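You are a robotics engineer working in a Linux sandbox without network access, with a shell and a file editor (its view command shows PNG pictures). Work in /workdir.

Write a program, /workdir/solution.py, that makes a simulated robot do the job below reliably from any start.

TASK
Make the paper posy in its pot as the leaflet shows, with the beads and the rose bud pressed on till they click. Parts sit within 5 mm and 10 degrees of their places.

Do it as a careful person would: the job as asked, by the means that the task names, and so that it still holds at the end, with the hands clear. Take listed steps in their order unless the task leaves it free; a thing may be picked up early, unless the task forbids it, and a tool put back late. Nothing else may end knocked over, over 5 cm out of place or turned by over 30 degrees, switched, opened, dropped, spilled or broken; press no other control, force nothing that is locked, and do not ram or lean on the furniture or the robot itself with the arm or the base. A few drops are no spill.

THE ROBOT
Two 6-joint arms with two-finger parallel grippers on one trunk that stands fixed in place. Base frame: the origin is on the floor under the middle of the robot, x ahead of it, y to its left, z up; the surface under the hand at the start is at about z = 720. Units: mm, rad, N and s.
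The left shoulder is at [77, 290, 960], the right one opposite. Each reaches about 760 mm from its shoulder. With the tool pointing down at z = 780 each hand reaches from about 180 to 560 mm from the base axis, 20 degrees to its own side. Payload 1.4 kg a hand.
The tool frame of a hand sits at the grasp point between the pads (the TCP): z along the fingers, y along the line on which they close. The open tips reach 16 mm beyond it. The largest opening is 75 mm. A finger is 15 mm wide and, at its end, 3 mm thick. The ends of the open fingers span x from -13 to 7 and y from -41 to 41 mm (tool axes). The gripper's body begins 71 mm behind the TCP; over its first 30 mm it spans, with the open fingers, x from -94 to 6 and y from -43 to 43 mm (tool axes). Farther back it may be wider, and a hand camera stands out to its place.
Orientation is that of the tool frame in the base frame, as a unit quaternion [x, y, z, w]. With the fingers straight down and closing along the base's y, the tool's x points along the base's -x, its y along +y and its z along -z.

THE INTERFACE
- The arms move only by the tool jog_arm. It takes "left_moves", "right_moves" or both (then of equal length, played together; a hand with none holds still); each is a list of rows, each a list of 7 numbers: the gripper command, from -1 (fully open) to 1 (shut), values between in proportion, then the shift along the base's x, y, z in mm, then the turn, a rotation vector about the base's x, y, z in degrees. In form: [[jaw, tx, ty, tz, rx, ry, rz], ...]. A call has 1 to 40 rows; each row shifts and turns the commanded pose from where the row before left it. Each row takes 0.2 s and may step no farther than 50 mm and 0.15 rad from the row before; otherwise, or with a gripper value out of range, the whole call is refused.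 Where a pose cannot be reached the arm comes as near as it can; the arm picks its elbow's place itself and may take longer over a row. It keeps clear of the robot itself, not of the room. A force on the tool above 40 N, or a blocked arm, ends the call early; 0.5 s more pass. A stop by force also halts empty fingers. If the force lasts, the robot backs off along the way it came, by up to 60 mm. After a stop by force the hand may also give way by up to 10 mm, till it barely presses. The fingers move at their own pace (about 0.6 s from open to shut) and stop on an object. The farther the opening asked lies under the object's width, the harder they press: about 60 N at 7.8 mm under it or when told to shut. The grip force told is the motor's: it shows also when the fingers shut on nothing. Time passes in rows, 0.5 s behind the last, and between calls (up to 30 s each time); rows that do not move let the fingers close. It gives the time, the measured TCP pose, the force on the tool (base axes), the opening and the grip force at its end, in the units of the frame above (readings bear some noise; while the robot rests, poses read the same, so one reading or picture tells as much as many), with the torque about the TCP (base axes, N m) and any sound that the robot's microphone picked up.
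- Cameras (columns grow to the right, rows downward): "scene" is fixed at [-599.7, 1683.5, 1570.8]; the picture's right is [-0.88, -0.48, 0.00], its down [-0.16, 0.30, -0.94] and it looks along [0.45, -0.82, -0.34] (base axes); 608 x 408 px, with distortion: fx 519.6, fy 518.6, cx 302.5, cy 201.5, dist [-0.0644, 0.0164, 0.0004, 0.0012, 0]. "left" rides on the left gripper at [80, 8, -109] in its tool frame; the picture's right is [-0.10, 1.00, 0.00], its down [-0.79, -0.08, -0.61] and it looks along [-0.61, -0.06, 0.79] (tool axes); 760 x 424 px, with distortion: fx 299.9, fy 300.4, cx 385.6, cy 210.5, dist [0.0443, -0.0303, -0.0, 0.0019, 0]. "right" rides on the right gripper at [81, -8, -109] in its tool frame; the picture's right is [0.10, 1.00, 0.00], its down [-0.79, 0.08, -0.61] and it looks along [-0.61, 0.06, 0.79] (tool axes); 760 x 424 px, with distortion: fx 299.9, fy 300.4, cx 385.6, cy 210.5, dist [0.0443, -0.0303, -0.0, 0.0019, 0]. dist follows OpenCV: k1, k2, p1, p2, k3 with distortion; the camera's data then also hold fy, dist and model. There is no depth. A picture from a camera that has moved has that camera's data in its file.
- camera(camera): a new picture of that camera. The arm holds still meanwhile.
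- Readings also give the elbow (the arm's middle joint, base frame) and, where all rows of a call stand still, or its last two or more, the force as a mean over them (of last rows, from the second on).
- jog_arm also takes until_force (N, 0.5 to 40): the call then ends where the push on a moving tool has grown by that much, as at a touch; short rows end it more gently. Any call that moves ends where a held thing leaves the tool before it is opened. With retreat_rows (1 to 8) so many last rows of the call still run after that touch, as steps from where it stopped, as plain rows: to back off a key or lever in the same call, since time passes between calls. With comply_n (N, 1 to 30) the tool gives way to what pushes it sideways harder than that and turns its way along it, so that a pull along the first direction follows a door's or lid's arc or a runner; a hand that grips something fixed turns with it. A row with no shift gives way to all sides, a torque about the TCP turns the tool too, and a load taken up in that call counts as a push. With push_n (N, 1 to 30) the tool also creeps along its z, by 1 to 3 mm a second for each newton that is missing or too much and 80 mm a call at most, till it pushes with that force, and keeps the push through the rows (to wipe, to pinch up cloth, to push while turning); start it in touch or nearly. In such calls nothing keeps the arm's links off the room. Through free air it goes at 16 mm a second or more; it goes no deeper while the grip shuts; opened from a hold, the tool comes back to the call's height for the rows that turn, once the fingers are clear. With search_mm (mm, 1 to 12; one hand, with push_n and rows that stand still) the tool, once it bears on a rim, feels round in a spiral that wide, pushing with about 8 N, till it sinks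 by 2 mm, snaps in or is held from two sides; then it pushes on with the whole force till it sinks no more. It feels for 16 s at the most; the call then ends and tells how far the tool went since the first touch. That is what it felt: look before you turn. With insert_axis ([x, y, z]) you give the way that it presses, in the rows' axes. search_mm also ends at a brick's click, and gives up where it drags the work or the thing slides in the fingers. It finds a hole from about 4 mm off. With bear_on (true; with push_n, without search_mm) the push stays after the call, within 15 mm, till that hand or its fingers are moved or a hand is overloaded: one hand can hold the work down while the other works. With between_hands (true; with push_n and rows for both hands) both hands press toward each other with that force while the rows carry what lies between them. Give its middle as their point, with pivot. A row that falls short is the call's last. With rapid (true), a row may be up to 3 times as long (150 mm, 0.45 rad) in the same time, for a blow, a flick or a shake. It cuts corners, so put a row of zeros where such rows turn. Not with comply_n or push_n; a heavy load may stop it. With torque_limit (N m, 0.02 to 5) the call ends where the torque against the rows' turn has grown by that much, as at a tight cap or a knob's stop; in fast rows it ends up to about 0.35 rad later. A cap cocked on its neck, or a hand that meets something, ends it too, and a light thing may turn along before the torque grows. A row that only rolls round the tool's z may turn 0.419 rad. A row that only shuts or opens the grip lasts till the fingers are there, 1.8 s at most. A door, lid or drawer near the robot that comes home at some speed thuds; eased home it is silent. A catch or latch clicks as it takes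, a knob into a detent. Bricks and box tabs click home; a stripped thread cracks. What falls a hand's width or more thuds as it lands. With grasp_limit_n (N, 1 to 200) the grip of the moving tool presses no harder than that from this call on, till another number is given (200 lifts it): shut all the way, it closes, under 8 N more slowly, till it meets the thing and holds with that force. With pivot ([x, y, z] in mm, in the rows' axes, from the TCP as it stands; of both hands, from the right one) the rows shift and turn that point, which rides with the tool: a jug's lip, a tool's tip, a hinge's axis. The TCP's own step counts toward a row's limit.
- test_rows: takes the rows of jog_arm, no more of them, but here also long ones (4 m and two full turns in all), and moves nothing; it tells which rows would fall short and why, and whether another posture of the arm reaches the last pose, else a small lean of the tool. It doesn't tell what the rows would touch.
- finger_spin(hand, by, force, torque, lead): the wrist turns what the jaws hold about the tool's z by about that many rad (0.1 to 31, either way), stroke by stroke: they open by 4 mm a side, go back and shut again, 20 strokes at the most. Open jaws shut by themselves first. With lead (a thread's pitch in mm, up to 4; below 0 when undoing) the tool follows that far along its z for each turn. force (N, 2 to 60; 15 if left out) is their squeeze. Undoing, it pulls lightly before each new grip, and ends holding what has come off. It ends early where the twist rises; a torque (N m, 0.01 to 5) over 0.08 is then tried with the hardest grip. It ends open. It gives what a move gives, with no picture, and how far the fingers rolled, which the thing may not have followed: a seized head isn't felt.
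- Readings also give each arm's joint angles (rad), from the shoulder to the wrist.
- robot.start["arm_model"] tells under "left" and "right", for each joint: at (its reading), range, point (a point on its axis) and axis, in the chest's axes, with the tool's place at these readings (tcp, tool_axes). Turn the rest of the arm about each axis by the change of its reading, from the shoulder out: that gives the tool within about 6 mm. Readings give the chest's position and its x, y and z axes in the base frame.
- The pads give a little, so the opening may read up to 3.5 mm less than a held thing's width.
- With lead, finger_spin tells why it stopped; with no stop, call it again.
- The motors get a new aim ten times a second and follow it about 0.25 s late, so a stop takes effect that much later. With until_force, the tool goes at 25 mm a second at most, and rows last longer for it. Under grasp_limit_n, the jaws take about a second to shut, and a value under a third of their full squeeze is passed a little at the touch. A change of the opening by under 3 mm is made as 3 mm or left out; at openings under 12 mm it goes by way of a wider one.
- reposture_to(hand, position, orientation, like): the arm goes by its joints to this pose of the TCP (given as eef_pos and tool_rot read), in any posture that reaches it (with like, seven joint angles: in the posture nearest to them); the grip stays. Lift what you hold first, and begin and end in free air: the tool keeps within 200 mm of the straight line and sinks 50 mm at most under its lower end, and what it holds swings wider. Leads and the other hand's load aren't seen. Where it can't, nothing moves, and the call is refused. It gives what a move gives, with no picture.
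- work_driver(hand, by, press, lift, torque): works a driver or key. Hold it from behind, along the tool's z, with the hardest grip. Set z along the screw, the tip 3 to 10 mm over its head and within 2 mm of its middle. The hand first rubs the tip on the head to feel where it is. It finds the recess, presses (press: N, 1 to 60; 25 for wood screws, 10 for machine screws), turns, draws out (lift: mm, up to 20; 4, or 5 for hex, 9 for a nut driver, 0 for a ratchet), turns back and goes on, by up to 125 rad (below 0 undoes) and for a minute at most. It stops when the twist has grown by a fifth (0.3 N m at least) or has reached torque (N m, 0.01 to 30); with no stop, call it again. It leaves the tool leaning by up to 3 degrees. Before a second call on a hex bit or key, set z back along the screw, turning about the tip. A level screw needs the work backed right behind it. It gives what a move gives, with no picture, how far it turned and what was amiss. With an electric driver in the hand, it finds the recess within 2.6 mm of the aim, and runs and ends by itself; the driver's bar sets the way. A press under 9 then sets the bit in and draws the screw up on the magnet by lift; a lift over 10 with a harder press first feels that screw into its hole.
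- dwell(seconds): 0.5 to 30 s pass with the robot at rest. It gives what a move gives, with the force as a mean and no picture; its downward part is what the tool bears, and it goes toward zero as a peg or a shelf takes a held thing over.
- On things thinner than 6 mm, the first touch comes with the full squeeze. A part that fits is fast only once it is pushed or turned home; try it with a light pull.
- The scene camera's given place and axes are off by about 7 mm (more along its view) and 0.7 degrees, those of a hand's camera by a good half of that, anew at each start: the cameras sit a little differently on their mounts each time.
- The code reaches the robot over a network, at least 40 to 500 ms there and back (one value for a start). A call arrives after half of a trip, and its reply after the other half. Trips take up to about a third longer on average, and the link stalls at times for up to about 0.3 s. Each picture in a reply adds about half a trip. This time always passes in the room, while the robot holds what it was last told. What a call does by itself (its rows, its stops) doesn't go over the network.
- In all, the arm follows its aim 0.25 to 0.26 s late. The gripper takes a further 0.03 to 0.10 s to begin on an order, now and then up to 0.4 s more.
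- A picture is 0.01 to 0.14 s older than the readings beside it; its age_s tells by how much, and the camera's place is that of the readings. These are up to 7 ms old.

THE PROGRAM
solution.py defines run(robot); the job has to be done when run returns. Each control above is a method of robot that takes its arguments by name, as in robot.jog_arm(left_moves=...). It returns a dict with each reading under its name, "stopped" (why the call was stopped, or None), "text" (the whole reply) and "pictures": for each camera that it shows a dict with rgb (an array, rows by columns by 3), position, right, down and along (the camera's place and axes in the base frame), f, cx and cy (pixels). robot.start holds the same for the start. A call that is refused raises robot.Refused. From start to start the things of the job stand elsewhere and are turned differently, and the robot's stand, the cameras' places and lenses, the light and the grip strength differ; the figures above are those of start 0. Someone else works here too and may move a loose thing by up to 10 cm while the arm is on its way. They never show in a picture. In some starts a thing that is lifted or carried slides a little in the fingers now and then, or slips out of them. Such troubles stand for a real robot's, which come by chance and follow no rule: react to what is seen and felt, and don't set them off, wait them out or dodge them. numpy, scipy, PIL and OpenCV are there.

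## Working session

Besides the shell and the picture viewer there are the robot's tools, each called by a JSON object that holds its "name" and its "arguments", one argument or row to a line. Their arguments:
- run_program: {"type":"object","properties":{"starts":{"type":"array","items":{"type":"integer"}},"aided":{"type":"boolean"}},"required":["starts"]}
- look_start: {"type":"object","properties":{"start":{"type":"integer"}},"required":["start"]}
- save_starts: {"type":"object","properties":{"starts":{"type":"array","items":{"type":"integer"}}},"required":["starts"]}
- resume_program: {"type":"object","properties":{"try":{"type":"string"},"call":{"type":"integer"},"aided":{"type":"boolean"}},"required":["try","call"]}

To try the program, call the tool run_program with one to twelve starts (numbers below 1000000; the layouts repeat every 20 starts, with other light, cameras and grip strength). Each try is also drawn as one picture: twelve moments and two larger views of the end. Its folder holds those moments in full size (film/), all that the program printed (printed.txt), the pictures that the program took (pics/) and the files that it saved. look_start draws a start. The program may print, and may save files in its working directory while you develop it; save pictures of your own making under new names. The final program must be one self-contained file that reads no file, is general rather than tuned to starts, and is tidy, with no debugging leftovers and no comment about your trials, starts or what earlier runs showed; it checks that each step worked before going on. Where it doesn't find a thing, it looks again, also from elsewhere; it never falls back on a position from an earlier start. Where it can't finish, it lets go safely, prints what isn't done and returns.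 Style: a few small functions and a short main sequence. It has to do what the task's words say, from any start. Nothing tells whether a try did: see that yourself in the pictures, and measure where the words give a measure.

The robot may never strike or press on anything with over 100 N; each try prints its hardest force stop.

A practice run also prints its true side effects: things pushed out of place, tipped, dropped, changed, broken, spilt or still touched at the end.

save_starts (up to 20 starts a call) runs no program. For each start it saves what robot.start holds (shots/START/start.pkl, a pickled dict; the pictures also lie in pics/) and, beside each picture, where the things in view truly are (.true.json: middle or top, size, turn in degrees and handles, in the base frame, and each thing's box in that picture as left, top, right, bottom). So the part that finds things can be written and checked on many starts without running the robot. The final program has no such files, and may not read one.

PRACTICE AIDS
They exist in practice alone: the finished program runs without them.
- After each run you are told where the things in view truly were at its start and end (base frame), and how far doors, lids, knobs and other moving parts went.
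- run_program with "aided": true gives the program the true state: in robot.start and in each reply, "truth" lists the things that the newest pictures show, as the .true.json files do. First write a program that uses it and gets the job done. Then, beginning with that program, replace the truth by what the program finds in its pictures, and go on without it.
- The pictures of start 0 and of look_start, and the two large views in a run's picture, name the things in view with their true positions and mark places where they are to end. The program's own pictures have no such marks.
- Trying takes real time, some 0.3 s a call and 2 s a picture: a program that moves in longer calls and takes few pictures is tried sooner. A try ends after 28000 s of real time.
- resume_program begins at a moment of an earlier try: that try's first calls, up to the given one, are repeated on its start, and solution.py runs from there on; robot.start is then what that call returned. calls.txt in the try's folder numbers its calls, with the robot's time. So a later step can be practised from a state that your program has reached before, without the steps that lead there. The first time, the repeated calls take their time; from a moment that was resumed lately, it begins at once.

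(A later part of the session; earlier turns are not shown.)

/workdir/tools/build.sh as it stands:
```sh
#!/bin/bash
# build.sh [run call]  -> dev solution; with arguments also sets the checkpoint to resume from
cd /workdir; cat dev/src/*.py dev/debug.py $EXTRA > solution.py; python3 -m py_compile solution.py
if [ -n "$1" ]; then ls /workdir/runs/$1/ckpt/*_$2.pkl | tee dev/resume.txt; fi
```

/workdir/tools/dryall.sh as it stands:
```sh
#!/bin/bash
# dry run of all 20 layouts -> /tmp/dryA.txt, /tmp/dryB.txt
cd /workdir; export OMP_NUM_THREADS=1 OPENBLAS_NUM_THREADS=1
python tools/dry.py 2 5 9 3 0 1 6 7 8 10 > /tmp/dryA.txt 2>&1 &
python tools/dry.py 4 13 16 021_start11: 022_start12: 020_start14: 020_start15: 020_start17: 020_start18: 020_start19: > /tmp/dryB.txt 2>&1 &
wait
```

```bash
cd /workdir && cat dev/src/a_geometry.py dev/src/b_shapes.py dev/debug.py
```

```text
"""Makes the paper posy of the leaflet: three leaves, three stems with a flower and a bead each, and the rose."""
import contextlib
import copy
import functools
import itertools

import cv2
import numpy as np
from scipy.linalg import block_diag
from scipy.sparse import bsr_matrix, coo_matrix
from scipy.sparse.csgraph import connected_components
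from scipy.spatial import cKDTree
from scipy.spatial.transform import Rotation

DEG = np.pi / 180
X, Y, Z = np.eye(3)
IN_DEGREES = np.array([1, 1, 1, DEG, DEG, DEG])


# ---------------------------------------------------------------- poses (4 x 4 matrices, mm)

def unit(v):
    return v / np.maximum(np.linalg.norm(v, axis=-1, keepdims=True), 1e-12)


def pose(place=(0, 0, 0), axes=None):
    t = np.eye(4)
    t[:3, 3] = place
    if axes is not None:
        t[:3, :3] = axes
    return t


def shift(x=0.0, y=0.0, z=0.0):
    return pose((x, y, z))


def turn(vector):
    """A turn about the origin by a rotation vector (rad)."""
    return pose(axes=cv2.Rodrigues(np.asarray(vector, float))[0])


def about(axis, degrees):
    return turn(axis * degrees * DEG)


def inverse(t):
    return pose(-t[:3, :3].T @ t[:3, 3], t[:3, :3].T)


def carry(t, points):
    return np.asarray(points) @ t[:3, :3].T + t[:3, 3]


def displace(twist):
    return pose(twist[:3], turn(twist[3:])[:3, :3])


def nudge(t, twist):
    """The pose shifted by twist[:3] and turned about its own origin by twist[3:], both in the outer axes."""
    return pose(t[:3, 3] + twist[:3], turn(twist[3:])[:3, :3] @ t[:3, :3])


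def twist_between(a, b):
    return np.r_[b[:3, 3] - a[:3, 3], Rotation.from_matrix(b[:3, :3] @ a[:3, :3].T).as_rotvec()]


def angle_between(u, v):
    return np.arccos(np.clip(unit(u) @ unit(v), -1, 1)) / DEG


def grid_of(*axes):
    return np.stack(np.meshgrid(*axes, indexing="ij"), -1)


def ramp(value, low, high):
    return np.clip((value - low) / (high - low), 0, 1)


# ---------------------------------------------------------------- shapes

RED, GREEN, YELLOW, PALE, DARK, WOOD = range(6)


class Shape:
    """A mesh of coloured pieces; each piece is a grid of points whose rows are closed loops."""

    def __init__(self, *pieces):
        self.corners = np.concatenate([grid.reshape(-1, 3) for grid, _ in pieces])
        faces, colours, first = [], [], 0
        for grid, colour in pieces:
            here = first + np.arange(grid.size // 3).reshape(grid.shape[:2])
            onward = np.roll(here, -1, 1)
            for triple in ((here[:-1], onward[:-1], onward[1:]), (here[:-1], onward[1:], here[1:])):
                faces.append(np.stack(triple, -1).reshape(-1, 3))
                colours.append(np.repeat(np.broadcast_to(colour, len(grid) - 1), grid.shape[1]))
            first += here.size
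        self.faces, self.colours = np.concatenate(faces), np.concatenate(colours)
        meeting = {}
        for number, face in enumerate(self.faces.tolist()):
            for edge in itertools.combinations(sorted(face), 2):
                meeting.setdefault(edge, []).append(number)
        self.edges = np.array(list(meeting))
        self.sides = np.array([(numbers[0], numbers[-1]) for numbers in meeting.values()])
        a, b, c = np.moveaxis(self.corners[self.faces], 1, 0)
        normals = unit(np.cross(b - a, c - a))
        one, other = self.sides.T
        self.sharp = ((one == other) | (self.colours[one] != self.colours[other])
                      | ((normals[one] * normals[other]).sum(1) < 0.65))

    def triangles(self, t):
        return carry(t, self.corners)[self.faces]

    def squashed(self, direction, factor):
        shape = copy.copy(self)
        shape.corners = self.corners + (factor - 1) * np.outer(self.corners @ direction, direction)
        return shape

    def skin(self):
        """Points some 2.5 mm apart, all over the surface."""
        points = []
        for a, b, c in self.corners[self.faces]:
            u, v = (np.linspace(0, 1, int(np.linalg.norm(edge) / 2) + 2)[:, None] for edge in (b - a, c - b))
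            points.append((a + u[:, None] * (b - a + v * (c - b))).reshape(-1, 3))
        points = np.concatenate(points)
        return points[np.unique(np.round(points / 2.5), axis=0, return_index=True)[1]]


def lathe(profile, steps=20):
    """The grid of a profile of (radius, height) pairs, turned about z."""
    radius, height = np.array(profile, float).T
    angle = np.arange(steps) * 2 * np.pi / steps
    radius = np.maximum(radius, 0.01) * 2 / (1 + np.cos(np.pi / steps))
    return np.dstack([np.outer(radius, np.cos(angle)), np.outer(radius, np.sin(angle)), np.outer(height, np.ones(steps))])


def boxes(sections):
    """The grid through rectangles given as (x from, x to, y from, y to, z)."""
    return np.array([[(a, c, z), (b, c, z), (b, d, z), (a, d, z)] for a, b, c, d, z in sections], float)


def petals(count, foot, bend, tip, notch, bluntness):
    """A bowl along the curve foot, bend, tip (radius, height), with its edge cut into petals down to notch."""
    across = np.tile([0, 0.25, 0.5, 0.75, 1, 0.75, 0.5, 0.25], count)
    s = np.linspace(0, 1, 5)[:, None, None] * (1 - (1 - notch) * across ** bluntness)[:, None]
    radius, height = np.moveaxis((1 - s) ** 2 * foot + 2 * s * (1 - s) * bend + s ** 2 * tip, -1, 0)
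    angle = np.arange(len(across)) * 2 * np.pi / len(across)
    return np.dstack([radius * np.cos(angle), radius * np.sin(angle), height])
def bowl(colour, hub_height, *petal_form):
    hub = lathe([(7, 0), (7, hub_height), (2.2, hub_height), (2.2, 0)], 16)
    return Shape((petals(*petal_form), colour), (hub, [colour, colour, DARK]))


def stem(collar, length):
    profile = [(0, 0), (3, 0), (3, collar - 8), (7, collar), (1.8, collar), (1.8, length - 2), (0.8, length), (0, length)]
    return Shape((lathe(profile, 14), [GREEN] * 4 + [PALE] * 3))


def leaf():
    outline = [(0, 0), (2.2, 0), (4, 3), (4, 34), (8.8, 40), (13.8, 50), (16.2, 60), (16.1, 70), (14.1, 80), (10.7, 90), (6.3, 100),
               (0.2, 112.3)]
    return Shape((boxes([(-1, 1, -half, half, z) for half, z in outline]), GREEN))


def bead():
    latitude = np.linspace(-0.9, np.pi / 2, 9)
    return Shape((lathe([(0, 0), *zip(7.6 * np.cos(latitude), 5.95 + 7.6 * np.sin(latitude))], 16), YELLOW))


# The mouths of the pot's sockets, z pointing out of them.
MIDDLE_SOCKET = shift(z=85)
ROUND_SOCKETS = [about(Z, 120 * k) @ shift(28.7, 0, 83.1) @ about(Y, 23.2) for k in range(3)]
FLAT_SOCKETS = [about(Z, 120 * k + 60) @ shift(43.2, 0, 78.5) @ about(Y, 44) for k in range(3)]


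def pot():
    body = lathe([(36.4, 0), (47.1, 50.9), (50, 50.9), (50, 60), (44.7, 60), (0, 60)], 36)
    tube = lathe([(5.8, -28), (5.8, 0), (4.05, 0), (4.05, -12)], 14)
    sleeve = boxes([(-a, a, -b, b, z) for a, b, z in ((3.3, 6.45, -30), (3.3, 6.45, 0), (1.43, 4.47, 0), (1.43, 4.47, -12))])
    return Shape((body, [PALE] * 4 + [GREEN]), *[(carry(t, tube), GREEN) for t in (MIDDLE_SOCKET, *ROUND_SOCKETS)],
                 *[(carry(t, sleeve), GREEN) for t in FLAT_SOCKETS])


def racks():
    return Shape(*[(boxes([(-a, a, y - 95, y + 95, 0), (-a, a, y - 95, y + 95, 27.2), (0, 0, y, y, 27.2)]), WOOD)
                   for a, y in ((18.1, -200), (20.1, 200))])


FINGER = np.array([(-5.9, 5.8, 0.2, 3, 14.9), (-28, 5.8, 0.8, 7.6, -10.6), (-43.6, 6, 2, 14.2, -27.5),
                   (-61.5, 6.2, 3.7, 20.7, -43.6), (-90, 7, 3.7, 24, -48), (-90, 7, 3.7, 24, -62)])


@functools.lru_cache(None)
def gripper(opening):
    finger = boxes([FINGER[0] * [1, 1, 0, 0, 1], *FINGER]) + Y * opening / 2
    body = boxes([(-44, -44, 0, 0, -60), (-94, 8, -52, 52, -60), (-94, 8, -52, 52, -86), (-76, -12, -32, 32, -86),
                  (-76, -12, -32, 32, -190)])
    return Shape((finger, DARK), (finger * [1, -1, 1], DARK), (body, DARK))


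POT, RACKS, LEAF, BEAD = pot(), racks(), leaf(), bead()
SHORT_STEM, LONG_STEM = stem(75, 89), stem(102, 130)
FLOWER = bowl(PALE, 5, 6, (5, 0), (17.9, 7.2), (23.7, 16.9), 0.39, 1.12)
CALYX = bowl(GREEN, 3.5, 5, (5, 0), (20.4, 0), (26.4, 9.3), 0.28, 1.14)
LARGE_CUP = bowl(RED, 4, 5, (2, 0), (26.4, -0.5), (28.5, 25.8), 0.88, 1.9)
MIDDLE_CUP = bowl(RED, 4, 5, (4.2, 0), (21.7, 2), (20.85, 25.6), 0.89, 2.3)
SMALL_CUP = bowl(RED, 4, 4, (4, 0), (14.3, -0.4), (14.3, 24.3), 0.91, 1.9)
BUD = Shape((lathe([(0, 0), (7.1, 0), (8.3, 1.2), (8.3, 24), (5.1, 27.2), (0, 27.2)], 16), RED))




# ---- development only
import pickle, time, os, traceback, glob, resource
LOG = open("log.txt", "w")
TRACE, COUNT, T0, CALLS = [], [0, 0.0], time.time(), [0]
np.set_printoptions(precision=2, suppress=True, linewidth=200)
Thing.doubts, Thing.shown = 0, True
def note(*a):
    print("%4d" % COUNT[1], *[np.round(x, 2) if isinstance(x, (float, np.floating)) else x for x in a], file=LOG, flush=True)
def heard(reply):
    COUNT[1] = reply["t"]
    extra = [l for l in reply["text"].split("\n") if l.strip() and not l.startswith(("t:", "left_", "right_", "chest", "left joints allow", "right joints allow"))]
    if extra or reply["stopped"]:
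        note("  HEARD", reply["stopped"], extra)
def trace(arm, goal):
    TRACE.append(dict(t=COUNT[1], arm=arm.name, goal=np.array(goal), order=arm.order.copy(), motors=arm.motors.copy(), joints=arm.joints, play=arm.play,
                      heading=arm.heading.copy(), bias=arm.bias.copy(), force=arm.force, torque=arm.torque, push=arm.push.copy(), opening=arm.opening))
def packed(view):
    import cv2
    pic = dict(view.picture); pic["rgb"] = cv2.imencode(".png", pic["rgb"], [cv2.IMWRITE_PNG_COMPRESSION, 1])[1]
    return dict(arm=view.arm.name, picture=pic, posture=view.posture, camera=view.camera, tool=view.tool, jaws=view.jaws, other_hand=view.other_hand)
def shot(label, scene, views, things, centre):
    os.makedirs("shots", exist_ok=True)
    COUNT[0] += 1
    pickle.dump(dict(label=label, views=[packed(v) for v in views], which=[scene.things.index(t) for t in things], centre=centre,
                     poses=[t.pose for t in scene.things], corners=[None if t.shape is t.form else t.shape.corners for t in scene.things],
                     local=[t.local for t in scene.things], hinge=[t.hinge for t in scene.things], give=[t.give for t in scene.things],
                     parent=[None if t.parent is None else t.parent.name if isinstance(t.parent, Arm) else scene.things.index(t.parent) for t in scene.things],
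                     tools={a.name: a.tool for a in scene.robot.arms}, bench=scene.bench, leaflet=scene.leaflet, t=COUNT[1]),
                open("shots/%03d.pkl" % COUNT[0], "wb"))
    print("[%d]" % COUNT[0], file=LOG, end="")
class Counting:
    def __init__(self, link):
        self.link, self.start, self.Refused = link, link.start, link.Refused
    def __getattr__(self, name):
        def call(**k):
            CALLS[0] += 1
            return getattr(self.link, name)(**k)
        return call
def _named():
    return {id(v): k for k, v in globals().items() if isinstance(v, (Shape, type, Grip))}
class Saver(pickle.Pickler):
    names = None
    def persistent_id(self, obj):
        return "link" if isinstance(obj, Counting) else self.names.get(id(obj)) if isinstance(obj, (Shape, type, Grip)) else None
def checkpoint(scene):
    r = scene.robot
    r.jog(r.right, [[r.right.jaw, 0, 0, 0, 0, 0, 0]])
    os.makedirs("ckpt", exist_ok=True)
    with open("ckpt/%.2f_%d.pkl" % (COUNT[1], CALLS[0]), "wb") as f:
        s = Saver(f); s.names = _named(); s.dump((scene, CALLS[0]))
    note("##### checkpoint call", CALLS[0], "real", round(time.time() - T0), "cpu", round(time.process_time()))
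def restore(link):
    name = open("/workdir/dev/resume.txt").read().strip()
    class Loader(pickle.Unpickler):
        def persistent_load(self, key):
            return link if key == "link" else globals()[key]
    scene, CALLS[0] = Loader(open(name, "rb")).load()
    for arm in scene.robot.arms:
        was = arm.motors
        arm.read(link.start)
        note("resumed", name, link.start["t"], (arm.motors - was) * 1000)
    clicked = [[s.clicked for s in seats] for _, seats in scene.steps]
    scene.steps = steps_of(scene)[-len(clicked):]
    for flags, (_, seats) in zip(clicked, scene.steps):
        for flag, seat in zip(flags, seats):
            seat.clicked = flag
    return scene
_survey = survey
def survey(robot):
    views = _survey(robot)
    pickle.dump(dict(start=robot.link.start, views=[dict(packed(v), picture=v.picture) for v in views]), open("survey.pkl", "wb"))
    return views
def run(link):
    link, scene = Counting(link), None
    try:
        if link.start["t"] > 0:
            scene = restore(link)
        else:
            scene = look_round(Robot(link))
            scene.steps = steps_of(scene)
            if os.path.exists("/workdir/dev/rose_only"):
                scene.pot_place = choose_pot_place(scene, scene.steps)
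                for thing in scene.loose[1:]:
                    persist(scene, [thing], functools.partial(make_room, scene, thing))
                shift_to(scene, scene.pot, plan_move(scene, scene.pot, np.array([scene.pot_place @ about(Z, a) for a in (0, 120, 240)]), grip=easiest_grip(scene, scene.pot)[0]))
                scene.steps = scene.steps[4:]
        make_posy(scene)
        note("DONE")
    except Exception:
        note(traceback.format_exc())
    try:
        finish(scene)
    except Exception:
        note(traceback.format_exc())
    pickle.dump(TRACE, open("trace.pkl", "wb"))
    note("real time", time.time() - T0, "cpu", time.process_time(), "MB", resource.getrusage(0).ru_maxrss // 1000)
```

```bash
cd /workdir && (tools/build.sh; nohup tools/dryall.sh >/dev/null 2>&1 &) ; cat dev/src/c_vision.py dev/src/d_arm.py
```

```text
# ---------------------------------------------------------------- pictures

class View:
    """A picture with its lens, the pose of its camera and a soft map for each colour."""

    def __init__(self, picture, camera, jaws=np.zeros((0, 3, 3))):
        self.lens = np.array([[picture["f"], 0, picture["cx"]],
                              [0, picture.get("fy", picture["f"]), picture["cy"]], [0, 0, 1]])
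        self.distortion = np.array(picture.get("dist", np.zeros(5)), float)
        self.camera, self.give = camera, 0.4
        self.jaws, self.other_hand = jaws, jaws[:0]
        self.raw = picture["rgb"]
        rgb = self.raw.astype(np.float32)
        coarse = rgb[::6, ::6].reshape(-1, 3) + 1
        self.rgb = cv2.split(rgb / np.median(coarse / coarse.mean(1, keepdims=True), axis=0))
        r, g, b = (cv2.GaussianBlur(plane, (0, 0), 0.6) for plane in self.rgb)
        total = r + g + b + 30
        self.maps = np.uint8(255 * np.array([
            ramp((r - np.maximum(g, b)) / total, 0.14, 0.26),
            ramp((g - np.maximum(r, b)) / total, 0.015, 0.055),
            ramp((g - b) / total, 0.17, 0.25) * ramp((r - g) / total, -0.04, 0.0),
            ramp(np.minimum(np.minimum(r, g), b), 40, 200),
            1 - ramp(np.maximum(np.maximum(r, g), b), 50, 140),
            ramp((g - b) / total, 0.04, 0.07) * ramp((r - g) / total, 0.02, 0.045)]))
        self.size = np.array(rgb.shape[1::-1])

    def free(self):
        """Ones where the view's own gripper doesn't stand in the picture."""
        mask = np.ones(self.size[::-1], np.uint8)
        for triangle in self.project(self.jaws):
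            cv2.fillConvexPoly(mask, np.round(triangle).astype(np.int32), 0)
        return cv2.erode(mask, np.ones((15, 15)))

    def detail(self):
        """How much fine, colourless detail there is round each pixel: white paper shows by it even in the shade."""
        shade = np.log(np.min(self.rgb, 0) + 15)
        fine = abs(cv2.GaussianBlur(shade, (0, 0), 0.8) - cv2.GaussianBlur(shade, (0, 0), 2))
        coloured = cv2.dilate(self.maps[[RED, GREEN, YELLOW, WOOD]].max(0), np.ones((5, 5)))
        return np.uint8(ramp(cv2.GaussianBlur(fine, (0, 0), 2), 0.008, 0.05) * (255 - coloured))

    @property
    def eye(self):
        return self.camera[:3, 3]

    def depth(self, points):
        return (points - self.eye) @ self.camera[:3, 2]

    def project(self, points):
        p = (np.asarray(points) - self.eye) @ self.camera[:3, :3]
        x, y = np.moveaxis(np.clip(p[..., :2] / np.maximum(p[..., 2:], 1), -1.7, 1.7), -1, 0)
        k1, k2, p1, p2, k3 = self.distortion
        s = x * x + y * y
        c = np.minimum(s, 2.5)
        bulge = 1 + c * (k1 + c * (k2 + c * k3))
        bent = np.stack([x * bulge + 2 * p1 * x * y + p2 * (s + 2 * x * x),
                         y * bulge + 2 * p2 * x * y + p1 * (s + 2 * y * y)], -1)
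        return bent * self.lens[[0, 1], [0, 1]] + self.lens[:2, 2]

    def slopes(self, pixels):
        """Where the pixels' rays cross the plane one unit before the camera."""
        pixels = np.asarray(pixels, float).reshape(-1, 1, 2)
        return cv2.undistortPointsIter(pixels, self.lens, self.distortion, None, None, (3, 12, 1e-6))[:, 0]

    def rays(self, pixels):
        slopes = self.slopes(pixels)
        return unit(np.c_[slopes, np.ones(len(slopes))] @ self.camera[:3, :3].T)

    def holds(self, pixels, border=2):
        return ((pixels > border) & (pixels < self.size - 1 - border)).all(-1)


def sample(planes, pixels):
    grid = pixels.astype(np.float32)
    return np.dstack([cv2.remap(plane, grid, None, cv2.INTER_LINEAR, borderMode=cv2.BORDER_REPLICATE) for plane in planes])


def cast(triangles, eye, rays):
    """Distance to the first triangle on each ray, and that triangle's number (-1 for none)."""
    a, b, c = np.moveaxis(triangles - eye, 1, 0)
    sides = np.stack([np.cross(b, c), np.cross(c, a), np.cross(a, b)])
    volume = (sides[0] * a).sum(1)
    sides = (sides / np.where(abs(volume) < 1e-6, 1e-6, volume)[:, None]).astype(np.float32)
    u, v, w = sides @ rays.T.astype(np.float32)
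    nearness = (u + v + w) * ((u >= 0) & (v >= 0) & (w >= 0) & (abs(volume) >= 1e-6)[:, None])
    first = nearness.argmax(0)
    nearest = nearness[first, np.arange(len(rays))]
    return 1 / np.maximum(nearest, 1e-9), np.where(nearest > 0, first, -1)


def hidden(view, points, screens):
    """Tells the points that lie behind the view's own fingers or behind the given triangles."""
    blinds = np.concatenate([view.jaws, view.other_hand, *screens])
    pixels, outlines = view.project(points), view.project(np.ascontiguousarray(blinds.transpose(1, 0, 2)))
    near = ((outlines.max(0) > pixels.min(0) - 15) & (outlines.min(0) < pixels.max(0) + 15)).all(1)
    if not near.any():
        return np.zeros(len(points), bool)
    return cast(blinds[near], view.eye, unit(points - view.eye))[0] < np.linalg.norm(points - view.eye, axis=1)


class Outline:
    """Points on those edges of a placed shape that a view shows, with the colours on either side."""

    def __init__(self, shape, corners, view, screens=(), spacing=2.5):
        triangles = corners[shape.faces]
        normals = np.cross(triangles[:, 1] - triangles[:, 0], triangles[:, 2] - triangles[:, 0])
        facing = (normals * (triangles[:, 0] - view.eye)).sum(1) > 0
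        edges = shape.edges[shape.sharp | (facing[shape.sides[:, 0]] != facing[shape.sides[:, 1]])]
        ends = view.project(corners)[edges]
        lengths = np.linalg.norm(ends[:, 1] - ends[:, 0], axis=1) * view.holds(ends, -150).all(1)
        run = np.cumsum(lengths)
        marks = np.arange(spacing / 2, run[-1], spacing)
        which = np.searchsorted(run, marks)
        self.edges, self.share = edges[which], 1 - ((run[which] - marks) / lengths[which])[:, None]
        self.normal = unit(ends[which, 1] - ends[which, 0])[:, ::-1] * [1, -1]
        self.colours = np.zeros((len(marks), 2), int)
        self.view = view
        self.keep(view.holds(self.pixels(corners), 3) & (view.depth(self.points(corners)) > 30))
        if len(self.edges):
            self.keep(self.visible(shape, corners, screens))

    def visible(self, shape, corners, screens):
        points, pixels, count = self.points(corners), self.pixels(corners), len(self.edges)
        eye = self.view.eye
        reach = np.linalg.norm(points - eye, axis=1)
        beside = self.view.rays(np.r_[pixels - 1.2 * self.normal, pixels + 1.2 * self.normal])
        distance, face = cast(corners[shape.faces], eye, np.r_[beside, unit(points - eye)])
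        self.colours = np.where(face >= 0, shape.colours[face], -1)[:2 * count].reshape(2, -1).T
        covered = hidden(self.view, eye + beside * np.tile(reach, 2)[:, None], screens).reshape(2, -1).any(0)
        return (distance[2 * count:] > reach - 0.8) & ~covered & (self.colours.max(1) >= 0)

    def keep(self, mask):
        self.edges, self.share = self.edges[mask], self.share[mask]
        self.normal, self.colours = self.normal[mask], self.colours[mask]

    def points(self, corners):
        return corners[self.edges[:, 0]] * (1 - self.share) + corners[self.edges[:, 1]] * self.share

    def pixels(self, corners):
        return self.view.project(self.points(corners))

    def profile(self, corners, steps):
        """Across each point: how sharply the picture changes, and how well the change suits the colours."""
        across = self.pixels(corners)[:, None] + steps[:, None] * self.normal[:, None]
        along = (self.normal[:, ::-1] * [1, -1])[:, None]
        rgb = sum(sample(self.view.rgb, across + k * along) for k in (-1, 0, 1)) / 3
        change = np.linalg.norm(np.roll(rgb, -1, 1) - np.roll(rgb, 1, 1), axis=2)
        change = cv2.GaussianBlur(change, (5, 1), 0.9)
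        maps = sample(self.view.maps, across) / 255
        drop = np.roll(maps, 3, 1) - np.roll(maps, -3, 1)
        drop = np.dstack([drop, np.zeros(drop.shape[:2])])
        rows = np.arange(len(drop))
        suits = drop[rows, :, self.colours[:, 0]] - drop[rows, :, self.colours[:, 1]]
        pale = (self.colours.max(1, keepdims=True) == PALE) & (self.colours.min(1, keepdims=True) < 0)
        nested = (self.colours.max(1, keepdims=True) == RED) * np.minimum(np.roll(maps, 3, 1), np.roll(maps, -3, 1))[..., RED]
        suits = np.clip(0.15 + 1.5 * suits, 0.6 * pale + 0.45 * nested, 1)
        suits = np.where((self.colours[:, 0] == self.colours[:, 1])[:, None], 0.45, suits)
        contrast = change / (rgb.mean(2) + 25)
        return change, suits * ramp(contrast, 0.02, np.where(pale, 0.15, 0.22))

    def search(self, corners, span):
        """Sets, for each point, where the picture's edge lies within span pixels and how sure that is."""
        if not len(self.edges):
            self.goal = self.weight = np.zeros(0)
            return
        steps = np.arange(-span - 1.5, span + 1.6, 0.5)
        change, merit = self.profile(corners, steps)
        peak = (change >= np.roll(change, 1, 1)) & (change > np.roll(change, -1, 1)) & (abs(steps) <= span)
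        best = (merit * peak * np.exp(-0.7 * (steps / span) ** 2)).argmax(1)
        rows = np.arange(len(best))
        before, top, after = (change[rows, (best + k) % len(steps)] for k in (-1, 0, 1))
        offset = steps[best] + 0.25 * np.clip((after - before) / np.maximum(2 * top - before - after, 1e-6), -1, 1)
        self.goal = (self.pixels(corners) * self.normal).sum(1) + offset
        self.weight = (merit * peak)[rows, best]

    def misfit(self, corners):
        return (self.pixels(corners) * self.normal).sum(1) - self.goal


class Fit:
    """Moves shapes onto their edges in pictures. A sighting is (shape, view, place, screens): place(x) is the shape's
    pose and screens are triangles that may hide it. x starts at 0 and is about sigma at most."""

    def __init__(self, sightings, sigma, spans=(5, 3, 2, 1.5), start=None):
        self.sightings, self.sigma = sightings, np.asarray(sigma, float)
        self.x = np.zeros(len(sigma)) if start is None else np.array(start, float)
        for span in spans:
            self.outlines = [Outline(shape, corners, view, screens)
                             for (shape, view, _, screens), corners in zip(sightings, self.corners(self.x))]
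            for outline, corners in zip(self.outlines, self.corners(self.x)):
                outline.search(corners, span)
            self.settle(span)

    def corners(self, x):
        return [carry(place(x), shape.corners) for shape, _, place, _ in self.sightings]

    def misfit(self, x):
        return np.concatenate([outline.misfit(corners) for outline, corners in zip(self.outlines, self.corners(x))])

    def settle(self, span):
        merit = np.concatenate([outline.weight for outline in self.outlines])
        error = self.misfit(self.x)
        slope = np.array([(self.misfit(self.x + d) - error) / d.sum() for d in np.diag(self.sigma * 1e-3)]).T
        step = np.zeros(len(self.x))
        for scale in np.geomspace(span, max(span / 4, 0.45), 6):
            weight = merit / (1 + ((error + slope @ step) / scale) ** 2) ** 2 / max(scale, 0.7) ** 2
            self.spread = np.linalg.inv(slope.T * weight @ slope + np.diag(self.sigma ** -2))
            step = -self.spread @ (slope.T * weight @ error + self.x / self.sigma ** 2)
        self.x = self.x + step
        agree = merit * (abs(error + slope @ step) < 0.9)
        self.counts = np.array([len(outline.weight) for outline in self.outlines])
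        self.votes = np.array([share.sum() for share in np.split(agree, np.cumsum(self.counts)[:-1])])

    def support(self, which=slice(None)):
        """The share of the expected edges that the pictures bear out."""
        return self.votes[which].sum() / (self.counts[which].sum() + 10)


# ---------------------------------------------------------------- the arms

LINKS = [shift(), shift(x=20), shift(z=264), shift(245, 0, 60), shift(z=-74), shift()]
AXES = np.array([Z, Y, Y, Y, X, Z])
STRAIGHT = np.array([0, 0, 1, 1, 1, 0]) * np.pi / 2
DOWN = about(Y, 180)
FLANGE = DOWN @ shift(44, 0, 166.3)
LOWEST = np.array([-1.0, -0.9, 0.36, -1.52, 0.2, -2.04])
HIGHEST = np.array([1.7, 2.04, 2.8, 1.52, 2.94, 2.04])
WEIGHTS = np.array([0, 14.4, 9.6, 4.5, 3.4, 6.9])
CENTRES = np.array([(0, 0, 0, 1), (0, 0, 132, 1), (122, 0, 30, 1), (0, 0, -74, 1), (0, 0, -20, 1), (-5, 0, -75, 1)])
SAG = np.array([0, 0.055, 0, 0.4, 1.0, 0]) * DEG                  # rad per N m that the readings don't show
GIVE = 1 / np.array([70, 70, 62, 15, 15, 12])                     # rad per N m between order and reading
FRICTION = np.array([3, 5.5, 5.5, 4.5, 4, 4]) / 1000              # rad that a moving joint trails its order
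PLAY = 0.0023                                                     # rad of backlash each way in the first joint
TRAIL = 0.8 * FRICTION + PLAY * np.eye(6)[0]


def foot_of(side):
    return shift(60, -300 * side, 960)


def senses(side):
    return np.array([side, 1, 1, 1, -side, -side])


def frames(side, joints):
    """The poses of an arm's six links and of its tool, for one or many sets of joint angles."""
    t, chain = foot_of(side), []
    for link, axis, angle in zip(LINKS, AXES, np.moveaxis((joints - STRAIGHT) * senses(side), -1, 0)):
        k = pose(axes=np.cross(np.eye(3), axis)) - np.diag([0, 0, 0, 1])
        t = t @ link @ (np.eye(4) + np.multiply.outer(np.sin(angle), k) + np.multiply.outer(1 - np.cos(angle), k @ k))
        chain.append(t)
    return np.stack(chain + [t @ FLANGE], -3)


def joints_for(side, tool):
    """The joint angles for one or many poses of the tool; nan where the arm is too short."""
    wrist = inverse(foot_of(side)) @ tool @ inverse(FLANGE)
    ahead, aside, up = np.moveaxis(wrist[..., :3, 3], -1, 0)
    swing = np.arctan2(aside, ahead)
    outward, across = (np.cos(a)[..., None] * wrist[..., 0, :3] + np.sin(a)[..., None] * wrist[..., 1, :3]
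                       for a in (swing, swing + np.pi / 2))
    pitch = np.arctan2(outward[..., 2], wrist[..., 2, 2])
    x, z = np.hypot(ahead, aside) - 20 + 74 * np.sin(pitch), up + 74 * np.cos(pitch)
    span, upper, fore = np.hypot(x, z), 264, np.hypot(245, 60)
    with np.errstate(invalid="ignore"):
        shoulder = np.arctan2(x, z) - np.arccos((upper ** 2 + span ** 2 - fore ** 2) / (2 * upper * span))
        elbow = np.pi - np.arccos((upper ** 2 + fore ** 2 - span ** 2) / (2 * upper * fore)) + np.arctan2(60, 245)
    return np.stack([side * swing, shoulder, elbow, pitch + np.pi - shoulder - elbow,
                     np.pi / 2 + side * np.arcsin(np.clip(across[..., 2], -1, 1)),
                     -side * np.arctan2(across[..., 0], across[..., 1])], -1)


def levers(side, chain, points):
    """How points (one for each link, or one for all) move per radian of each joint: joint, point, xyz."""
    axes = np.einsum("jab,jb->ja", chain[:6, :3, :3], AXES) * senses(side)[:, None]
    return np.cross(axes[:, None], np.atleast_2d(points) - chain[:6, None, :3, 3])


def weight_torques(side, joints):
    chain = frames(side, joints)
    centres = np.einsum("jab,jb->ja", chain[:6, :3], CENTRES)
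    return -np.triu(levers(side, chain, centres)[..., 2]) @ WEIGHTS / 1000


class Arm:
    """Where an arm truly is, by its readings and its calibrated errors, and the orders that take it elsewhere."""

    def __init__(self, name, start):
        self.name, self.side = name, 1 if name == "right" else -1
        self.errors = np.array([np.zeros(6), SAG, np.zeros(6), np.zeros(6)])   # joints, sag, camera mount, arm's foot
        self.play, self.swing, self.jaw, self.held, self.grip = 0.0, None, -1.0, None, None
        self.bias, self.heading, self.push = np.zeros(6), np.zeros(6), np.zeros(3)
        self.read(start)
        self.order = self.motors
        picture = start["pictures"][name]
        axes = Rotation.from_matrix(np.transpose([picture["right"], picture["down"], picture["along"]])).as_matrix()
        self.given_mount = inverse(frames(self.side, self.motors)[-1]) @ pose(picture["position"], axes)

    def read(self, reply):
        axes = Rotation.from_quat(reply[self.name + "_tool_rot"]).as_matrix()
        self.motors = joints_for(self.side, pose(reply[self.name + "_eef_pos"], axes))
        if not self.motors[2] > LOWEST[2]:
            self.motors = np.delete(reply[self.name + "_joint angles"], 2)
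        self.opening = reply[self.name + "_width"]
        self.force = np.array(reply[self.name + "_force"])
        self.torque = np.array(reply[self.name + "_torque"])
        self.take_up_play(self.motors[0])

    def take_up_play(self, swing):
        if self.swing is not None:
            self.play = np.clip(self.play - (swing - self.swing), -PLAY, PLAY)
        self.swing = swing

    @property
    def posture(self):
        """The readings with the backlash, and the torques that the arm's weight puts on its joints."""
        return self.motors + np.eye(6)[0] * self.play, weight_torques(self.side, self.motors)

    def true_joints(self, readings, torques):
        return readings + self.errors[0] + self.errors[1] * torques

    @property
    def joints(self):
        return self.true_joints(*self.posture)

    @property
    def footing(self):
        return foot_of(self.side) @ displace(self.errors[3]) @ inverse(foot_of(self.side))

    @property
    def mount(self):
        return nudge(self.given_mount, self.errors[2])

    def tool_at(self, joints):
        return self.footing @ frames(self.side, joints)[..., -1, :, :]

    @property
    def tool(self):
        return self.tool_at(self.joints)

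    pose = tool

    @property
    def carried(self):
        """Points on the held thing and on what rides on it, in the tool's frame."""
        if self.held is None:
            return np.zeros((0, 3))
        skin = np.concatenate([carry(thing.pose, thing.shape.skin) for thing in self.held.family()])
        return carry(inverse(self.tool), skin[::len(skin) // 400 + 1])

    def reach(self, tool):
        return joints_for(self.side, inverse(self.footing) @ tool)

    def slack(self, joints):
        """How far the nearest joint is from its limit, or the wrist from being over the arm's foot (rad); -1 out of reach."""
        motors = joints - self.errors[0]
        upper, fore, hand = np.moveaxis(np.cumsum(motors[..., 1:4], axis=-1), -1, 0)
        radius = 20 + 264 * np.sin(upper) + 245 * np.sin(fore) - 60 * np.cos(fore) + 74 * np.sin(hand)
        return np.nan_to_num(np.minimum(np.minimum(motors - LOWEST, HIGHEST - motors).min(-1), (radius - 80) / 250), nan=-1)

    def motors_for(self, joints):
        rough = joints - self.errors[0]
        return rough - self.errors[1] * weight_torques(self.side, rough)

    def deflection(self, joints, force):
        """The angles by which the orders must lead for the fingertips to exert this force."""
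        chain = self.footing @ frames(self.side, joints)
        return GIVE * (levers(self.side, chain, carry(chain[-1], 12 * Z))[:, 0] @ force) / 1000

    def take_bearings(self):
        """Corrects the order that the arm is thought to have by where it has come to rest in free air."""
        off = self.motors + 0.8 * FRICTION * self.heading + self.deflection(self.joints, self.push) - self.order
        miss = np.linalg.norm(twist_between(*frames(self.side, np.array([self.order, self.order + off]))[:, -1])[:3])
        note("  bearings", miss) if miss > 6 else None
        self.order = self.order + off * (1 if miss > 15 else 0 if self.push.any() else 0.35)

    def rows_to(self, orders):
        rows = []
        for order in orders:
            a, b = frames(self.side, np.array([self.order, order]))[:, -1]
            step = twist_between(a, b)
            count = int(max(np.linalg.norm(step[:3]) / 45, np.linalg.norm(step[3:]) / 0.14)) + 1
            rows += [[self.jaw, *map(float, step / count / IN_DEGREES)]] * count
            self.order = order
        return rows


class Trouble(Exception):
    """A step has gone wrong."""


class Robot:
    """The two arms and the calls that move them."""

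    def __init__(self, link):
        self.link, self.clicks = link, 0
        self.arms = self.right, self.left = Arm("right", link.start), Arm("left", link.start)

    def other(self, arm):
        return self.left if arm is self.right else self.right

    def jog(self, arm, rows, **options):
        for first in range(0, len(rows), 40):
            try:
                reply = self.link.jog_arm(**{arm.name + "_moves": rows[first:first + 40]}, **options)
            except self.link.Refused as refusal:
                reply = dict(self.link.dwell(seconds=0.5), stopped=str(refusal))
            for each in self.arms:
                each.read(reply)
            self.clicks += "snap" in reply["text"] or "click" in reply["text"]
            heard(reply)
            if reply["stopped"] or "out of reach" in reply["text"]:
                load = np.clip(-arm.force[2], 0, max(arm.push[2], 0))
                arm.order, arm.bias = arm.motors + arm.deflection(arm.joints, load * Z), np.zeros(6)
                raise Trouble(f"the {arm.name} arm was stopped: {reply['stopped'] or 'out of reach'}")

    def follow(self, arm, path, rest=1):
        """Runs through a list of true joint angles, one a row, with the orders ahead by friction and push."""
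        if (arm.slack(np.array(path)) < 0).any():
            raise Trouble(f"the {arm.name} arm can't reach that far")
        orders = []
        for joints, step in zip(path, np.diff([arm.joints, *path], axis=0)):
            arm.heading = np.clip(arm.heading + step / 0.0005, -1, 1)
            orders.append(arm.motors_for(joints) + TRAIL * arm.heading + arm.bias + arm.deflection(joints, arm.push))
            if abs(joints[0] - path[-1][0]) > 4 * PLAY:
                arm.take_up_play(joints[0] - arm.errors[0, 0])
        self.jog(arm, arm.rows_to(orders) + [[arm.jaw, 0, 0, 0, 0, 0, 0]] * rest)
        trace(arm, path[-1])

    def settle(self, arm, tool, tolerance, point=15 * Z, across=np.eye(3), tries=8):
        """Goes straight to a pose, and again till a point of the tool is within tolerance of its place."""
        for attempt in range(tries):
            self.follow(arm, straight(arm, arm.tool, tool))
            miss = np.linalg.norm(across @ (carry(tool, point) - carry(arm.tool, point)))
            if miss < tolerance * (1 + 0.15 * attempt):
                break
            arm.bias = arm.bias + (0.6 if miss > 3 else 0.35) * (arm.reach(tool) - arm.joints)
        return miss

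    def open(self, arm, width):
        arm.jaw = max(1 - (width + 0.4) / 37.5, -1.0)
        self.jog(arm, [[arm.jaw, 0, 0, 0, 0, 0, 0]] * 3)

    def shut(self, arm, force):
        arm.jaw = 1.0
        for count in (9, 2, 4, 4):
            before = arm.opening
            self.jog(arm, [[arm.jaw, 0, 0, 0, 0, 0, 0]] * count, grasp_limit_n=force)
            if before - arm.opening < 0.5:
                break

    def look(self, arm):
        picture = self.link.camera(camera=arm.name)["pictures"][arm.name]
        view = View(picture, arm.tool @ arm.mount, gripper(round(arm.opening)).triangles(arm.tool))
        view.arm, view.posture, view.tool, view.picture = arm, arm.posture, arm.tool, picture
        view.other_hand = gripper(round(self.other(arm).opening)).triangles(self.other(arm).tool)
        return view
```

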